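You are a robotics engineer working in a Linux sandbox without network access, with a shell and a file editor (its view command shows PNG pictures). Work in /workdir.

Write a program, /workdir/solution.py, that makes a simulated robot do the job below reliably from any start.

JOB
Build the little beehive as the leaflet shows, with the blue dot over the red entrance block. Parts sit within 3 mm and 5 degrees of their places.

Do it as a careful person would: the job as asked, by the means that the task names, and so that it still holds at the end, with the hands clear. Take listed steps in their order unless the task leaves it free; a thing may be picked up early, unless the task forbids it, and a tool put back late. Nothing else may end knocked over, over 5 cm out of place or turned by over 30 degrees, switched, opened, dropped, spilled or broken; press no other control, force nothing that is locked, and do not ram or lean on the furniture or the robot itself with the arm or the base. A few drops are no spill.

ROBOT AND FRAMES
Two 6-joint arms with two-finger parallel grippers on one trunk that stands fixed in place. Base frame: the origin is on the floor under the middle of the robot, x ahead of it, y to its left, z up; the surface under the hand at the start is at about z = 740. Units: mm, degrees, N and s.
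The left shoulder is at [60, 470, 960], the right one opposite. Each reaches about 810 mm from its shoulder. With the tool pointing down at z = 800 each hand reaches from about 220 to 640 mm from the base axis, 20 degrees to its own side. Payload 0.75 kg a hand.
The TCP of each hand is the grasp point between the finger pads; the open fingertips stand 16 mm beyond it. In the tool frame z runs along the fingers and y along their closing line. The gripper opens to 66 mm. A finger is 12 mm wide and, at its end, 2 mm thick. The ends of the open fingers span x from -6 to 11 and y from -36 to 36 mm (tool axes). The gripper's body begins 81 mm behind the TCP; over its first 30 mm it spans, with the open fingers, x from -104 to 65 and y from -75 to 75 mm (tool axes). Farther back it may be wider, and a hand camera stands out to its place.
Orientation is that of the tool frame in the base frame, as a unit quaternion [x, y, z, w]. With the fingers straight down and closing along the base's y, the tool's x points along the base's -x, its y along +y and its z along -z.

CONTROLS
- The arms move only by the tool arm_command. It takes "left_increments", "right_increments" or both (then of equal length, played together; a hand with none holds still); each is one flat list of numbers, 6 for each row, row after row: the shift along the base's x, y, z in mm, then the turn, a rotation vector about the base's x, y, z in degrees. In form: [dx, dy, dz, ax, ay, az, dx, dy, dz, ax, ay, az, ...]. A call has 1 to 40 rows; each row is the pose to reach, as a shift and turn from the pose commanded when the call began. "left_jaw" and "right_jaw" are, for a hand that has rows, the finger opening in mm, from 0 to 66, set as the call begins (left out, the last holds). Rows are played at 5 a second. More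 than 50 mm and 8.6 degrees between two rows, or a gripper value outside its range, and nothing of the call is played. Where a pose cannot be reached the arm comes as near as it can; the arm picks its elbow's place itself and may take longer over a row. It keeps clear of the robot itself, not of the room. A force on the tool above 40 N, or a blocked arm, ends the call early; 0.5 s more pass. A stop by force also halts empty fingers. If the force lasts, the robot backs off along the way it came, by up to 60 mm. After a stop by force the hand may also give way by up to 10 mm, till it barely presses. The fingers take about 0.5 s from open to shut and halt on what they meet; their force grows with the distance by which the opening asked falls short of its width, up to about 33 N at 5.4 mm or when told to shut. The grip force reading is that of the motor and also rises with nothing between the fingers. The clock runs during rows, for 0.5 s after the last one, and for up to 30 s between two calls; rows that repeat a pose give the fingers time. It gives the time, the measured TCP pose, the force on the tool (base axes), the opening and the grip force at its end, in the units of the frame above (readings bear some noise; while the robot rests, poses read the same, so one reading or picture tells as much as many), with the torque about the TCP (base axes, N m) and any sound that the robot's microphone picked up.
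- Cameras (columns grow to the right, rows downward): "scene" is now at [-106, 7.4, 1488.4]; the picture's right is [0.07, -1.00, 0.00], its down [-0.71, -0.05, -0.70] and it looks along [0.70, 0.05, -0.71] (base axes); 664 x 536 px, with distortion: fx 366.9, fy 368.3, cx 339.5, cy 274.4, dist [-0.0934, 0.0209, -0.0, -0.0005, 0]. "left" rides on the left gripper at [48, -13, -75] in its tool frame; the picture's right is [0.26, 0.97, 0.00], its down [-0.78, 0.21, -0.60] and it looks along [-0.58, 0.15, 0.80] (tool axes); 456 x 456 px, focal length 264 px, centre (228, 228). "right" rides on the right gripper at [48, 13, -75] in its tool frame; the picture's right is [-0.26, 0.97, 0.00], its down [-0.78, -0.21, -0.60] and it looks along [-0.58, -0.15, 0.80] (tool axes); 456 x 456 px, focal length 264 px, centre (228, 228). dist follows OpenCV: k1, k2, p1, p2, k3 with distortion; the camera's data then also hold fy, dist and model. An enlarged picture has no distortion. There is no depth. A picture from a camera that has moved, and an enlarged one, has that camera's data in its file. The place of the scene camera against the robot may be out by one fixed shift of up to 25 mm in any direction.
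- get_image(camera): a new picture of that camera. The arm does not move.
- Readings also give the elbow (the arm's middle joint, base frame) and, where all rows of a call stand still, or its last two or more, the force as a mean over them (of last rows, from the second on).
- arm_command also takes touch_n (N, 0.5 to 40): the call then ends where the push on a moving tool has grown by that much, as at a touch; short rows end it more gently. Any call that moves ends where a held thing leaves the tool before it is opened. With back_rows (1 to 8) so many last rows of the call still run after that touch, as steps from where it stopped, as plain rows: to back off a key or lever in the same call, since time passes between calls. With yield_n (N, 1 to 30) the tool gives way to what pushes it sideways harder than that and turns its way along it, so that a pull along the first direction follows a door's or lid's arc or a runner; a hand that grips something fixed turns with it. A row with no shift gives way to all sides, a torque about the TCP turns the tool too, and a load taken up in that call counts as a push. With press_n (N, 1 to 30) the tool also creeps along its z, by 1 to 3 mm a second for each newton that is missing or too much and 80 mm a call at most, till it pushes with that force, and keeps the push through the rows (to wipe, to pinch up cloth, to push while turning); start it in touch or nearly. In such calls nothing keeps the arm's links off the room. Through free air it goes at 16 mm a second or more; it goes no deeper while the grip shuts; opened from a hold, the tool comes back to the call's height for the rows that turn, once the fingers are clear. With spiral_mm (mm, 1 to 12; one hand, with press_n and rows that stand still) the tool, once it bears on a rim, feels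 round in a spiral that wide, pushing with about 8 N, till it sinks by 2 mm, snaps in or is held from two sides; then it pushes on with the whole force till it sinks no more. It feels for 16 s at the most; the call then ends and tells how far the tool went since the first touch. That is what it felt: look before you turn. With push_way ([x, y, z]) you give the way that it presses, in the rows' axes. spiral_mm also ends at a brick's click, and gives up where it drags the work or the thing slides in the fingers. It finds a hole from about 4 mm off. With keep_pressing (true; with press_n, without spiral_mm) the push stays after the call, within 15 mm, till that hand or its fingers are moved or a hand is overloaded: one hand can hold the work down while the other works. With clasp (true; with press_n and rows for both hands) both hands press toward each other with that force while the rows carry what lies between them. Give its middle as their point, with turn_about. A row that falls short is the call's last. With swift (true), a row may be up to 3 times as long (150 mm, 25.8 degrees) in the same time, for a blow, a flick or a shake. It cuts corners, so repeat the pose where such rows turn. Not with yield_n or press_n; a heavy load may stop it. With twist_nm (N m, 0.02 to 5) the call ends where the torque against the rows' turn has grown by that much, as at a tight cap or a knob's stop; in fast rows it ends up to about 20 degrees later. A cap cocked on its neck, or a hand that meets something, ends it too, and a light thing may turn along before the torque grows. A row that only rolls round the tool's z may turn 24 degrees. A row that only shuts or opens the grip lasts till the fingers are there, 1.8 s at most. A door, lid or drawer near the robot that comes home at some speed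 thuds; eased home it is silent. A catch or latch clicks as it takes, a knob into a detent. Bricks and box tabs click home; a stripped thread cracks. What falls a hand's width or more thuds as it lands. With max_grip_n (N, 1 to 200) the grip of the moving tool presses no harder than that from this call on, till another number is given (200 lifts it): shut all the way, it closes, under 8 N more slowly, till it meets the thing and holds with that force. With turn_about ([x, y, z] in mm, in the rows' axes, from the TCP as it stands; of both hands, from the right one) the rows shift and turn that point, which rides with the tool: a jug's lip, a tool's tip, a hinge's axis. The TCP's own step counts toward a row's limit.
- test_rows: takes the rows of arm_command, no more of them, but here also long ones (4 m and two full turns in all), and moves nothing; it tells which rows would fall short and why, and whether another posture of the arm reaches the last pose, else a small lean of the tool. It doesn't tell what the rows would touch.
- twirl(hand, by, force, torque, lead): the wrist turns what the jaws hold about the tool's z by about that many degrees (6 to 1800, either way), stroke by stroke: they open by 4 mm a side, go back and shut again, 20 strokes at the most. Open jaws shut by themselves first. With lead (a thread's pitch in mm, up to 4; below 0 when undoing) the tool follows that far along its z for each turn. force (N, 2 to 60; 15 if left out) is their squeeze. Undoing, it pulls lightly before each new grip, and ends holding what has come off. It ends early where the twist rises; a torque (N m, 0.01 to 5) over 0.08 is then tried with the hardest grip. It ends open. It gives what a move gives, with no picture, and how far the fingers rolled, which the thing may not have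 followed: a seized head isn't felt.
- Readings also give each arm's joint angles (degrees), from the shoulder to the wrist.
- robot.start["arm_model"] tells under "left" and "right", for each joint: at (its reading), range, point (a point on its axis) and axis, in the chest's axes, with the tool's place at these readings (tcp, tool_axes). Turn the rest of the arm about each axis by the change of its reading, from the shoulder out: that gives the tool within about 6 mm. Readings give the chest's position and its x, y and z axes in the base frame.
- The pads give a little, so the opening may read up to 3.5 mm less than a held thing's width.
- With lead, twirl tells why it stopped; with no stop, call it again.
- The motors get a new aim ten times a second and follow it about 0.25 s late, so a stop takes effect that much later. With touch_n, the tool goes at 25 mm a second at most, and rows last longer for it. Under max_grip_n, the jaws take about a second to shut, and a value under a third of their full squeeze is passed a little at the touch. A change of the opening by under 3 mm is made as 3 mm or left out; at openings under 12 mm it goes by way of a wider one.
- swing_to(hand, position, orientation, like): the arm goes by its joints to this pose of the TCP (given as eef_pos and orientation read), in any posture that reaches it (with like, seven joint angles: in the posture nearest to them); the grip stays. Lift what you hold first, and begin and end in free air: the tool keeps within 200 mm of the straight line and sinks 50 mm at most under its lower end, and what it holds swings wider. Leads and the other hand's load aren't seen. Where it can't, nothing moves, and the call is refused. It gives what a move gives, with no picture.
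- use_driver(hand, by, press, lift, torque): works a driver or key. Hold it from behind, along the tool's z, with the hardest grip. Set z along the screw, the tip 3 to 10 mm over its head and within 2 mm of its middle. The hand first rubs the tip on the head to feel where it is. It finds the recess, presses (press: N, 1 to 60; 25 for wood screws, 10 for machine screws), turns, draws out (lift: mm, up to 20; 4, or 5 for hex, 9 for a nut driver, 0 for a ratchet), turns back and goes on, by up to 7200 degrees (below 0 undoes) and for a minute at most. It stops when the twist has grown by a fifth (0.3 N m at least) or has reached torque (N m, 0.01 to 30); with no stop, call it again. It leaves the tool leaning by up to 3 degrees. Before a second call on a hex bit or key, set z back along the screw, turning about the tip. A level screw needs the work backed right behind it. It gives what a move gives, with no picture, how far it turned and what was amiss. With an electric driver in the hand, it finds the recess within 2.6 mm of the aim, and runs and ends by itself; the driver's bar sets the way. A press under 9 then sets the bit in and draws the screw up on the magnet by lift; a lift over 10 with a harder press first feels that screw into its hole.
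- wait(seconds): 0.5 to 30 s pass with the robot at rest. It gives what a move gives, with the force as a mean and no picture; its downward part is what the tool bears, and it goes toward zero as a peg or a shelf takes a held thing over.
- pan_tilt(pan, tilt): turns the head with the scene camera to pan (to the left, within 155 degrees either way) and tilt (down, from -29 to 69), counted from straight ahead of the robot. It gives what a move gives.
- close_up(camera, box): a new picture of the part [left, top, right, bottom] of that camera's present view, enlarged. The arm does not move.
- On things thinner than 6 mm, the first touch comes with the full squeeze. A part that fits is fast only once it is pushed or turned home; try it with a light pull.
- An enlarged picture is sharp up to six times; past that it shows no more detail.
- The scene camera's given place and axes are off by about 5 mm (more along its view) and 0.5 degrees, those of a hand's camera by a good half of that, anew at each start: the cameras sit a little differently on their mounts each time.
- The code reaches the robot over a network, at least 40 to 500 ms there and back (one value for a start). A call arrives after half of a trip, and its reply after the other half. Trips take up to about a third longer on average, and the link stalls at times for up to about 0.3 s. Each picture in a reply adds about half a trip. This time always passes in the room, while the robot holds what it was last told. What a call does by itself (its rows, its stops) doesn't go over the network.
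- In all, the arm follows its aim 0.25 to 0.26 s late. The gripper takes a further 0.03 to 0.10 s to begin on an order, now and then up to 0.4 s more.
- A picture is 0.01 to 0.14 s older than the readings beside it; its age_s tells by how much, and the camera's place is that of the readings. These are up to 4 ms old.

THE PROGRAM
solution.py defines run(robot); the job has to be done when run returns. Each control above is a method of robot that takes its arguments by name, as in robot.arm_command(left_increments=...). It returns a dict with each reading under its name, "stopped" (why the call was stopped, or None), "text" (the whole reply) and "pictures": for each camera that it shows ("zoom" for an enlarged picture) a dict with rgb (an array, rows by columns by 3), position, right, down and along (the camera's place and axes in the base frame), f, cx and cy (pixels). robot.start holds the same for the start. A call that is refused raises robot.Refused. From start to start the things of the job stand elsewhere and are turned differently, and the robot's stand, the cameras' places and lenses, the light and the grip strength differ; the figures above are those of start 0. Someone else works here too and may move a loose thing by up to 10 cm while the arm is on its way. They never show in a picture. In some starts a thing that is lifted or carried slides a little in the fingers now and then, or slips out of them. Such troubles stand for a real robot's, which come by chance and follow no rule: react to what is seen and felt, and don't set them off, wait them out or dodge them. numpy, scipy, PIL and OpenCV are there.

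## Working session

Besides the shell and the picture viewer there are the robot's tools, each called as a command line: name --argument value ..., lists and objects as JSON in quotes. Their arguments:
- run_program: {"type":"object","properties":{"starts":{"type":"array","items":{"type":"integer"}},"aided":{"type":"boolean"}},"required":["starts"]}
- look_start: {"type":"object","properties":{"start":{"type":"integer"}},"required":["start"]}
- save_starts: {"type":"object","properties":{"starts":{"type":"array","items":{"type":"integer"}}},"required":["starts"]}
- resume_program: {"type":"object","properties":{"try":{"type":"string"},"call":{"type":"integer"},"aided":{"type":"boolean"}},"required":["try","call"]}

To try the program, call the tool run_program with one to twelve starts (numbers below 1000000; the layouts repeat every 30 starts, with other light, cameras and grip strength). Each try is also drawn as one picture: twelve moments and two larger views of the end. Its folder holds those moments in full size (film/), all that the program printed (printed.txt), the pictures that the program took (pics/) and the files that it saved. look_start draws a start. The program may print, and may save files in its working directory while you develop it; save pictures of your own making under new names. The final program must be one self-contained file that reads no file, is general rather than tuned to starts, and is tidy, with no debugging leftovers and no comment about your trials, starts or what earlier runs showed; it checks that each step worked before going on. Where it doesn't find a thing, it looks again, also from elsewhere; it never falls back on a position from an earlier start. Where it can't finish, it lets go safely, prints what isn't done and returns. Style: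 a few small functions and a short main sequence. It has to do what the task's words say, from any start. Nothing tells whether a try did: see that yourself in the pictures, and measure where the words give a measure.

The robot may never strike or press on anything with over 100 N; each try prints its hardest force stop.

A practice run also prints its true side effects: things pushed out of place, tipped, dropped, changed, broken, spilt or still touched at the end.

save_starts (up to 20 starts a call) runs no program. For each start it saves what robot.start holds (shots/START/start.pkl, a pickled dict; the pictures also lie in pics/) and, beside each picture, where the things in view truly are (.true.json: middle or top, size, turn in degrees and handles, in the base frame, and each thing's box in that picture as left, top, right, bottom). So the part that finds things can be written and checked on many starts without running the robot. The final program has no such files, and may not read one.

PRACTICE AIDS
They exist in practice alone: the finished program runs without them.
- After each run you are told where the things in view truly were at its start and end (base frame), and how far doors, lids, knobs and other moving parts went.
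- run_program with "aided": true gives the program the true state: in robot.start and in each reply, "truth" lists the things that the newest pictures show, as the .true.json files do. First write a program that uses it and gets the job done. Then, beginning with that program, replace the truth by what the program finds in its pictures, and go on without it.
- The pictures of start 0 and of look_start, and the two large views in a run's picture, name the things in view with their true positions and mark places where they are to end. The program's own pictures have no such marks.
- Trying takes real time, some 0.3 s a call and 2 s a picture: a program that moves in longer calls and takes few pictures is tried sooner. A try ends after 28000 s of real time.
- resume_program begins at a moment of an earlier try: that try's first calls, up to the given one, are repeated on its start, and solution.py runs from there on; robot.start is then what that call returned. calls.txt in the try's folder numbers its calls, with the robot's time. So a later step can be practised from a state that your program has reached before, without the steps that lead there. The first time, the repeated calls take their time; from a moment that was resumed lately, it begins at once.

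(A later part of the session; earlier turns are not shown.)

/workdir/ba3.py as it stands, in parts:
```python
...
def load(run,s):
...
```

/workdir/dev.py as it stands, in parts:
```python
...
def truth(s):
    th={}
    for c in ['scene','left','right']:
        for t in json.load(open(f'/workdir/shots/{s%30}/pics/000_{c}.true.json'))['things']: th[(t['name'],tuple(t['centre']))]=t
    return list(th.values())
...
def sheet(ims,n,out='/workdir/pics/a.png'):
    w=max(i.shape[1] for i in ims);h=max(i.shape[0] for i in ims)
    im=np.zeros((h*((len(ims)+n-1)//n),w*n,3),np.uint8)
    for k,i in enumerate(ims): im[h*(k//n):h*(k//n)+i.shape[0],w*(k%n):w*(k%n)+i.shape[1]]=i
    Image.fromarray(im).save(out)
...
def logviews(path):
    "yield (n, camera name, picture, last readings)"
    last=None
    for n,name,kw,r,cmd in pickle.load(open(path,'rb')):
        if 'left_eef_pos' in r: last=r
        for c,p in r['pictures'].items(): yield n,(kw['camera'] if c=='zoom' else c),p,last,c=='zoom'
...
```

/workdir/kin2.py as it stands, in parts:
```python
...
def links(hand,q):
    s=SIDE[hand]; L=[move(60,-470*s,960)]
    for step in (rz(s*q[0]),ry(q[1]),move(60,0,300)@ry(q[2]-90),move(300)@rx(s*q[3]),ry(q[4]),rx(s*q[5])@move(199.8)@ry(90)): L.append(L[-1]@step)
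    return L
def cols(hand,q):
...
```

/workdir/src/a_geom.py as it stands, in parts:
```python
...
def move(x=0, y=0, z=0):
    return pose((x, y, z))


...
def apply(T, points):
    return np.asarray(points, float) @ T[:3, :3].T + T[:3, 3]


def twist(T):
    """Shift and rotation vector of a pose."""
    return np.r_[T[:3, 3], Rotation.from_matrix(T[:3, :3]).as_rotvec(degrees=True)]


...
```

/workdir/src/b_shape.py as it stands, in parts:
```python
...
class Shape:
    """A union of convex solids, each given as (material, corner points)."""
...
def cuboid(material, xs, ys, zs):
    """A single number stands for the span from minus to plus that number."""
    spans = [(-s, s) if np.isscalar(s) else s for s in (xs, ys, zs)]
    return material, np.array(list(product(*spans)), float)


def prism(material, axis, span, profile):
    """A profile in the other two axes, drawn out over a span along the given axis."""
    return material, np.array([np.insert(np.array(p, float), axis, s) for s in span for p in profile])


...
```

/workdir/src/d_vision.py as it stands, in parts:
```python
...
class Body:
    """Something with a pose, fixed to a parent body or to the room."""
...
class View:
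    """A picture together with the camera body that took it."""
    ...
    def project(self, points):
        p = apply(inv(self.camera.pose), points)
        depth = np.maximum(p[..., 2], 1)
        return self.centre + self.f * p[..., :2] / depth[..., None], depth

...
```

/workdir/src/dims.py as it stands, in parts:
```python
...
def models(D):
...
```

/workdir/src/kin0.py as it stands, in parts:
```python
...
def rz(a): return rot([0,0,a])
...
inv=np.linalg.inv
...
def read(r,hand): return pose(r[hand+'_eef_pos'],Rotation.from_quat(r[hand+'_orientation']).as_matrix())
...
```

View /workdir/pics/a.png

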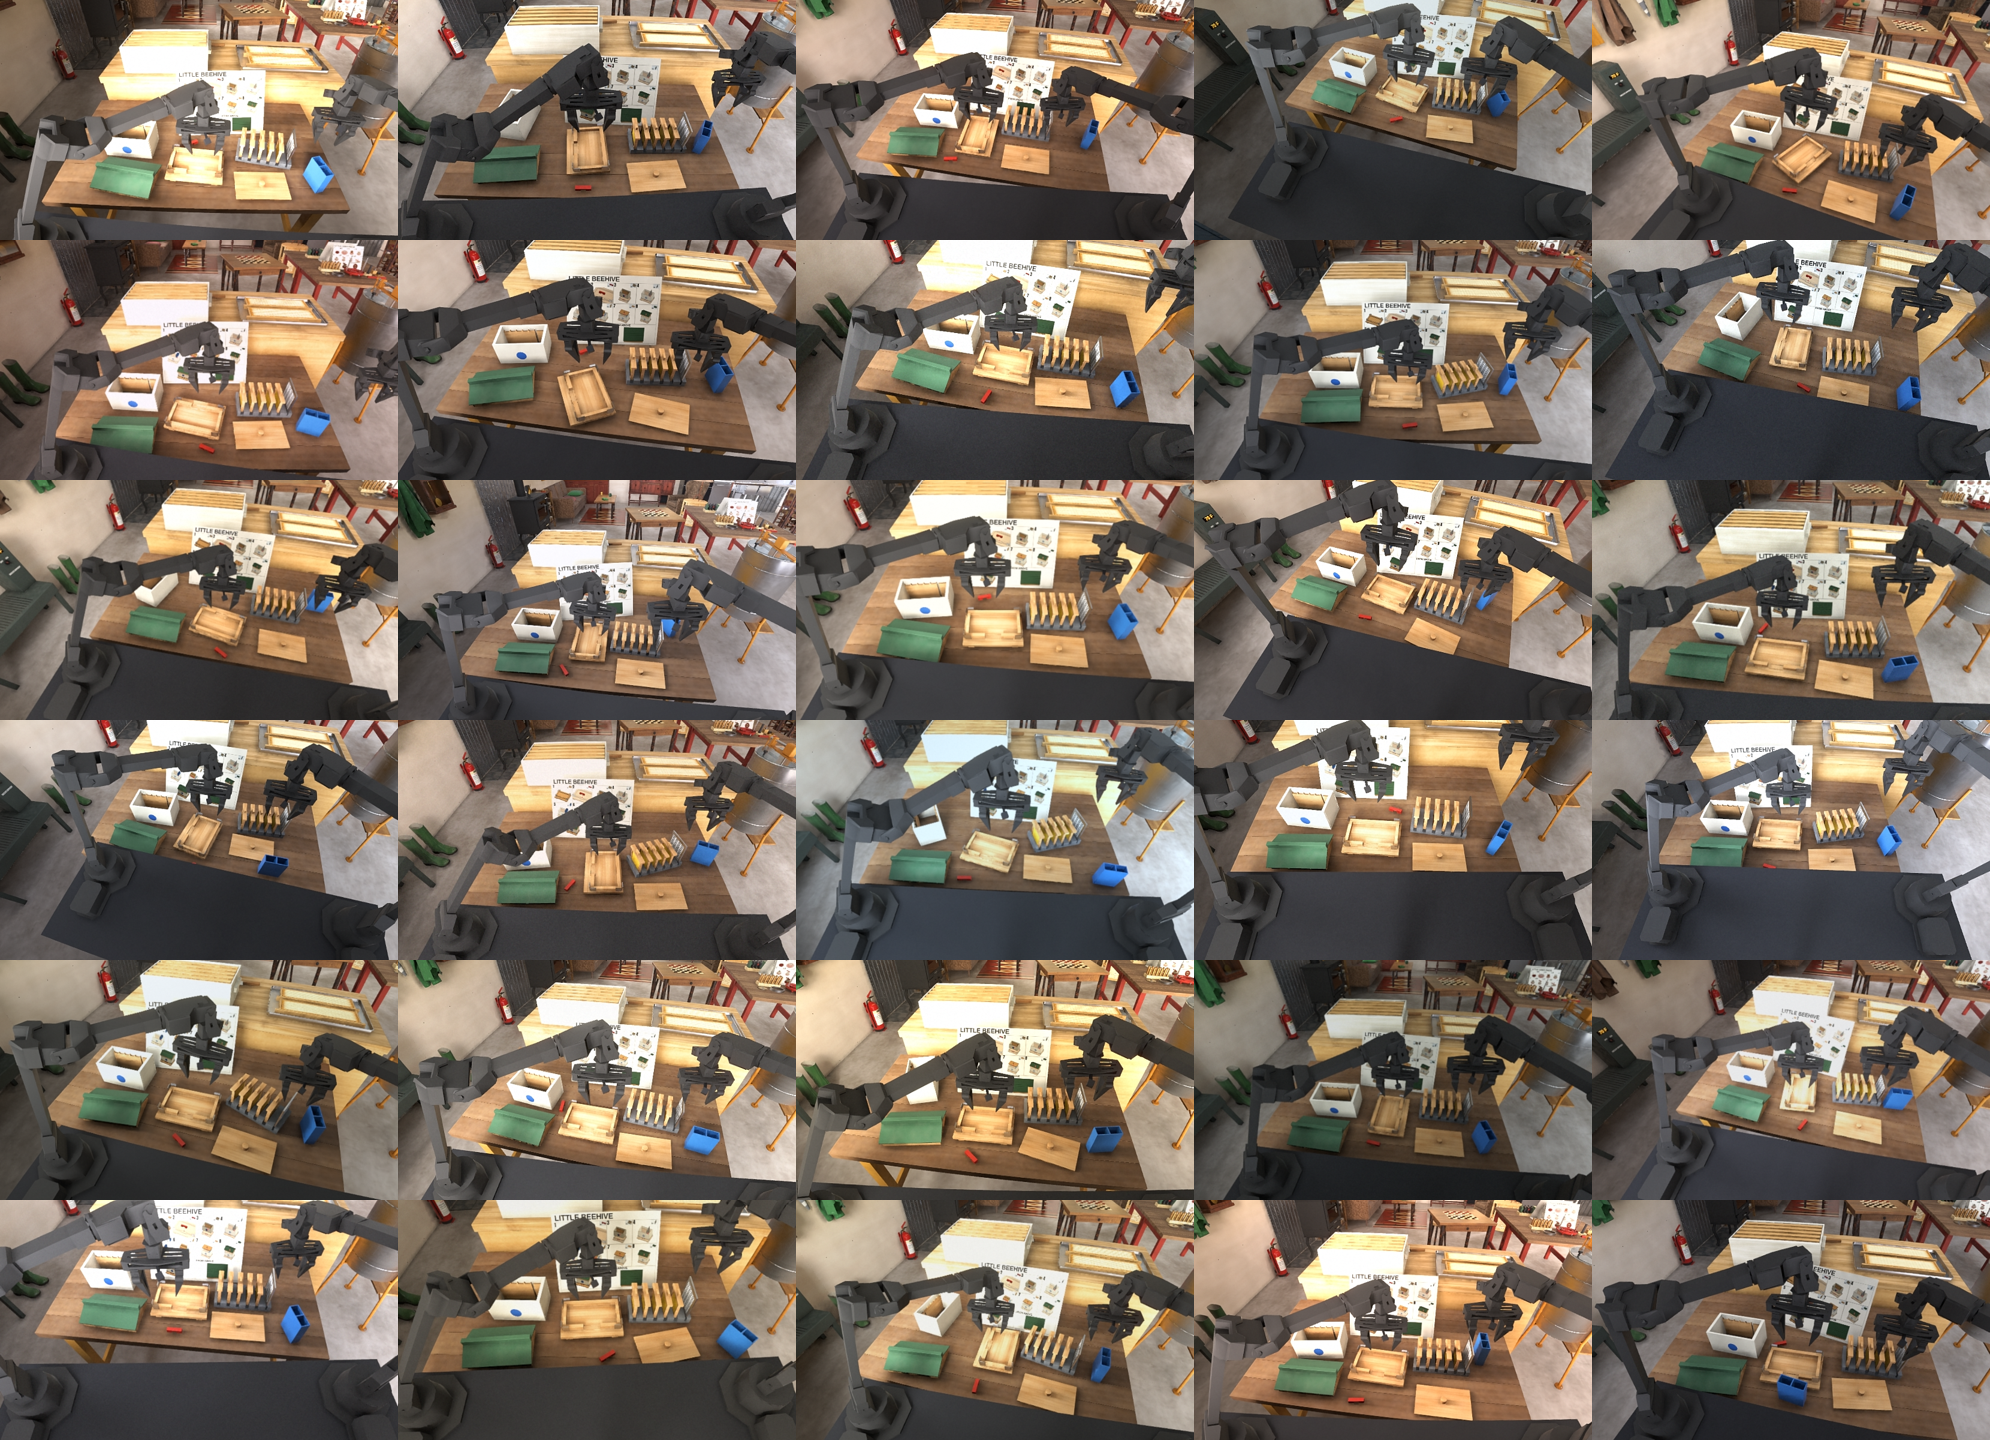

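```bash
cd /workdir && export OMP_NUM_THREADS=1 OPENBLAS_NUM_THREADS=1 && cat > armfit.py <<'E'
exec(open('kin2.py').read().split("data=pickle")[0])
ARM={2:[cuboid(ROBOT,22,48,(-25,70)),cuboid(ROBOT,16,22,(70,270)),cuboid(ROBOT,(-20,82),46,(270,322))],
 3:[cuboid(ROBOT,(-15,75),46,20),cuboid(ROBOT,(75,160),22,14),cuboid(ROBOT,(160,215),24,(-20,42))],
 4:[cuboid(ROBOT,(-85,18),28,20)],
 5:[cuboid(ROBOT,(-14,72),26,(-18,42))],
 6:[cuboid(ROBOT,(-24,26),75,(-108,-81)),cuboid(ROBOT,(30,65),24,(-100,-68)),cuboid(ROBOT,(-112,-60),25,(-150,-85)),cuboid(ROBOT,(-60,28),32,(-130,-100))]}
if os.path.exists('armdims.py'): exec(open('armdims.py').read())
SA={k:Shape(v) for k,v in ARM.items()}; SH={k:Shape(v) for k,v in models(D).items()}
def wire(im,v,sh,T,k,col):
    for e in sh.edges:
        p,d=v.project(apply(T,e))
        if d.min()>5: cv2.line(im,*[tuple((((x+.5)*k-.5)*16).astype(int).tolist()) for x in p],col,1,cv2.LINE_AA,4)
data=pickle.load(open('kin1.pkl','rb')); W=np.array([1,1,1,3.5,3.5,3.5]); CAMS=pickle.load(open('ba_cams.pkl','rb'))
ims=[]
for s in (2,):
    v=data[('007',s),'right']; keys=[f'q{j}' for j in range(1,7)]+['T0x','T0y','T0z']
    A=np.vstack([np.array([cols('right',q)[k]*W for k in keys]).T for rd,tr,q,sd in v]); y=np.hstack([twist(inv(rd)@tr)*W for rd,tr,q,sd in v]); x=np.linalg.solve(A.T@A+.3*np.eye(9),A.T@y)
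    for n,c,p,r,z in logviews(f'runs/007_start{s}/log.pkl'):
        if c=='scene' and z and n>40:
            v=View(p,Body('c',None,dict(CAMS['007',s])[5])); L=links('right',np.delete(r['right_joint angles'],2)+x[:6]); k=1.4
            im=cv2.resize((255*(v.rgb/255)**.55).astype(np.uint8),None,fx=k,fy=k,interpolation=cv2.INTER_CUBIC)
            for j,sh in SA.items(): wire(im,v,sh,move(*3*x[6:])@L[j],k,[(0,255,255),(255,255,0),(0,255,0)][j%3])
            for sg,nm in ((1,'+'),(-1,'-')):
                for f in ('finger','knuckle'): wire(im,v,SH[f+nm],move(*3*x[6:])@L[6]@move(y=sg*r['right_opening']/2),k,(255,0,255))
            ims.append(im)
sheet(ims[:6],2)
print({k:v for k,v in p.items() if k!='rgb'}); print(r['text'])
E
python armfit.py
```

```text
{'position': array([ 281.2,   88.6, 1066.3]), 'right': array([-0.25,  0.97,  0.02]), 'down': array([0.79, 0.19, 0.59]), 'along': array([ 0.56,  0.17, -0.81]), 'f': 264.3, 'cx': 228.0, 'cy': 228.0, 'age_s': 0.104}
time: 189.6
left_eef_pos: [328.6, 102.2, 991.4]
left_orientation: [0.001, 1.0, 0.01, -0.008]
left_contact_force: [-5.3, 6.9, -3.6]
left_mean force: [-5.52, 7.56, -2.62]
left_wrist_torque: [-0.07, -0.12, 0.0]
left_opening: 0.0
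left_finger_force: 25.1
left_joint angles: [53.8, 20.8, 0.0, 74.7, 0.1, 86.0, 53.7]
left_elbow: [156.2, 339.1, 1219.0]
right_eef_pos: [301.3, -498.7, 1075.8]
right_orientation: [0.003, 1.0, 0.0, -0.007]
right_contact_force: [5.8, 0.7, 3.8]
right_mean force: [6.44, 0.6, 3.28]
right_wrist_torque: [-0.03, -0.05, -0.13]
right_opening: 66.0
right_finger_force: 0.0
right_joint angles: [-6.7, -21.4, 0.0, 108.6, -0.1, 93.6, -6.5]
right_elbow: [5.9, -464.1, 1260.9]
chest position: [0.0, 0.1, 959.9]
chest axes: [[1.0, 0.0, 0.0], [0.0, 1.0, 0.0], [0.0, 0.0, 1.0]]
head pan, tilt: [0.1, 50.1]
```

View /workdir/pics/a.png

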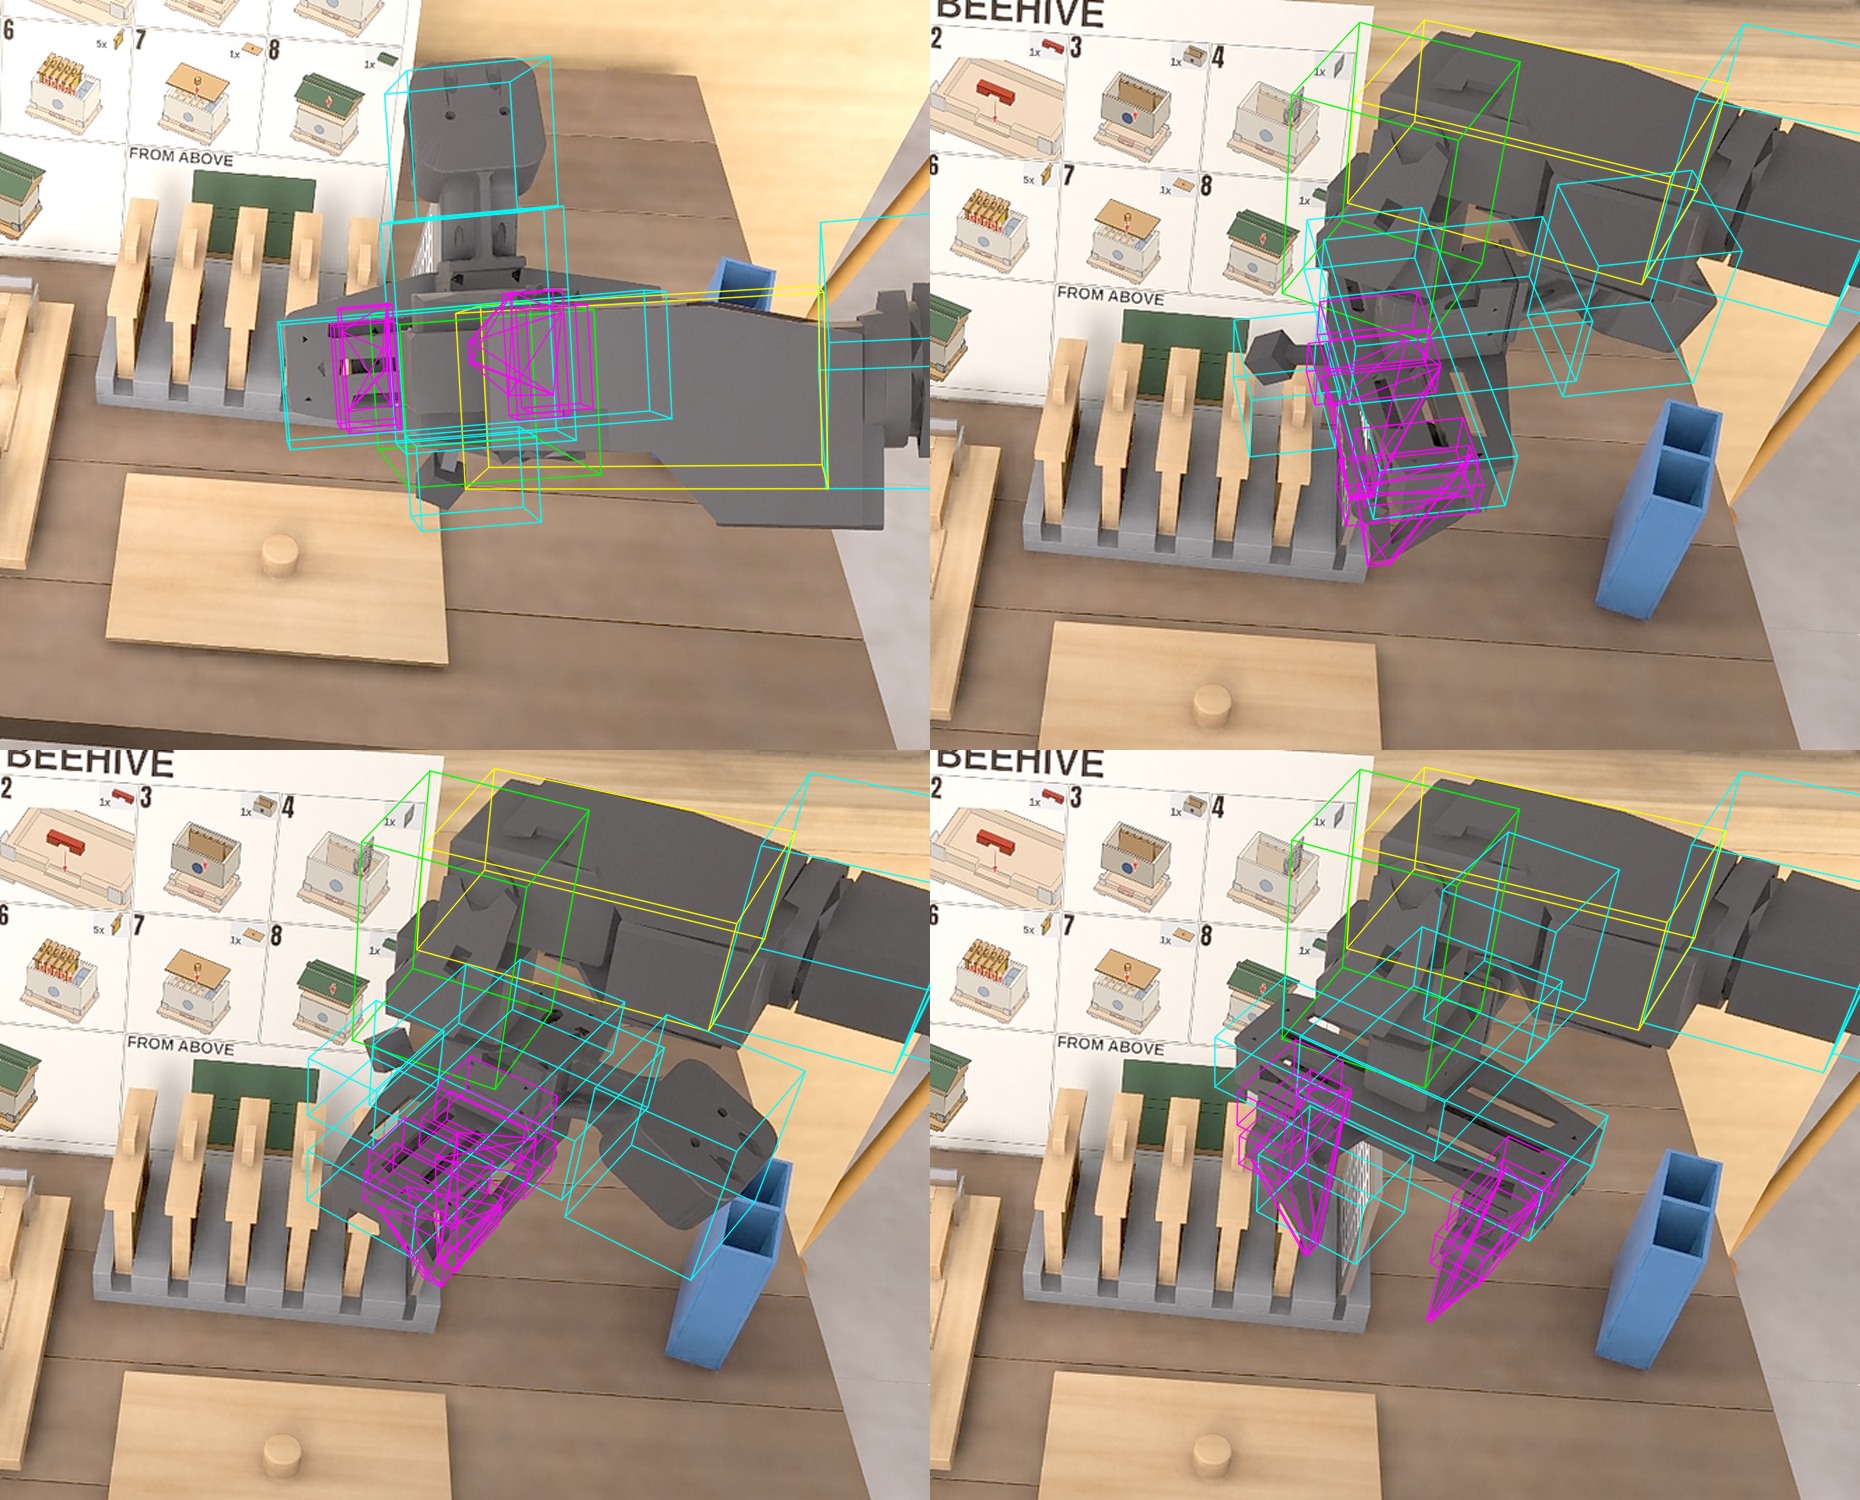

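```bash
cd /workdir && export OMP_NUM_THREADS=1 OPENBLAS_NUM_THREADS=1 && cat > plat.py <<'E'
src=open('ba3.py').read().split("JOBS=")[0]; exec(src)
def wire(im,v,sh,T,k,col):
    for e in sh.edges:
      P=np.linspace(e[0],e[1],30)
      for i in range(29):
        p,d=v.project(apply(T,P[i:i+2]))
        if d.min()>20: cv2.line(im,*[tuple((((x+.5)*k-.5)*16).astype(int).tolist()) for x in p],col,1,cv2.LINE_AA,4)
X,Z=float(sys.argv[1]),float(sys.argv[2])
PL=Shape([cuboid(ROBOT,(-150,X),620,(Z-20,Z))]); LF=Shape([prism(WHITE,0,(-210,210),[(-96,0),(39,265),(96,0)])])
ims=[]
for k,ns in ((('006',5),(86,89,66,79,82,76)),(('006',12),(86,89,66)),(('007',12),(33,21,10))):
    lf=[t for t in truth(k[1]) if 'leaf' in t['name']][0]
    for d in load(*k):
        if d['n'] in ns:
            v=d['v']; im=cv2.resize((255*(v.rgb/255)**.6).astype(np.uint8),None,fx=1.05,fy=1.05)
            wire(im,v,PL,np.eye(4),1.05,(0,255,255)); wire(im,v,LF,move(*lf['centre'][:2],740)@rz(lf['yaw']),1.05,(255,0,255)); ims.append(im)
sheet(ims,4)
E
python plat.py 187 833
```

```text
(no output)
```

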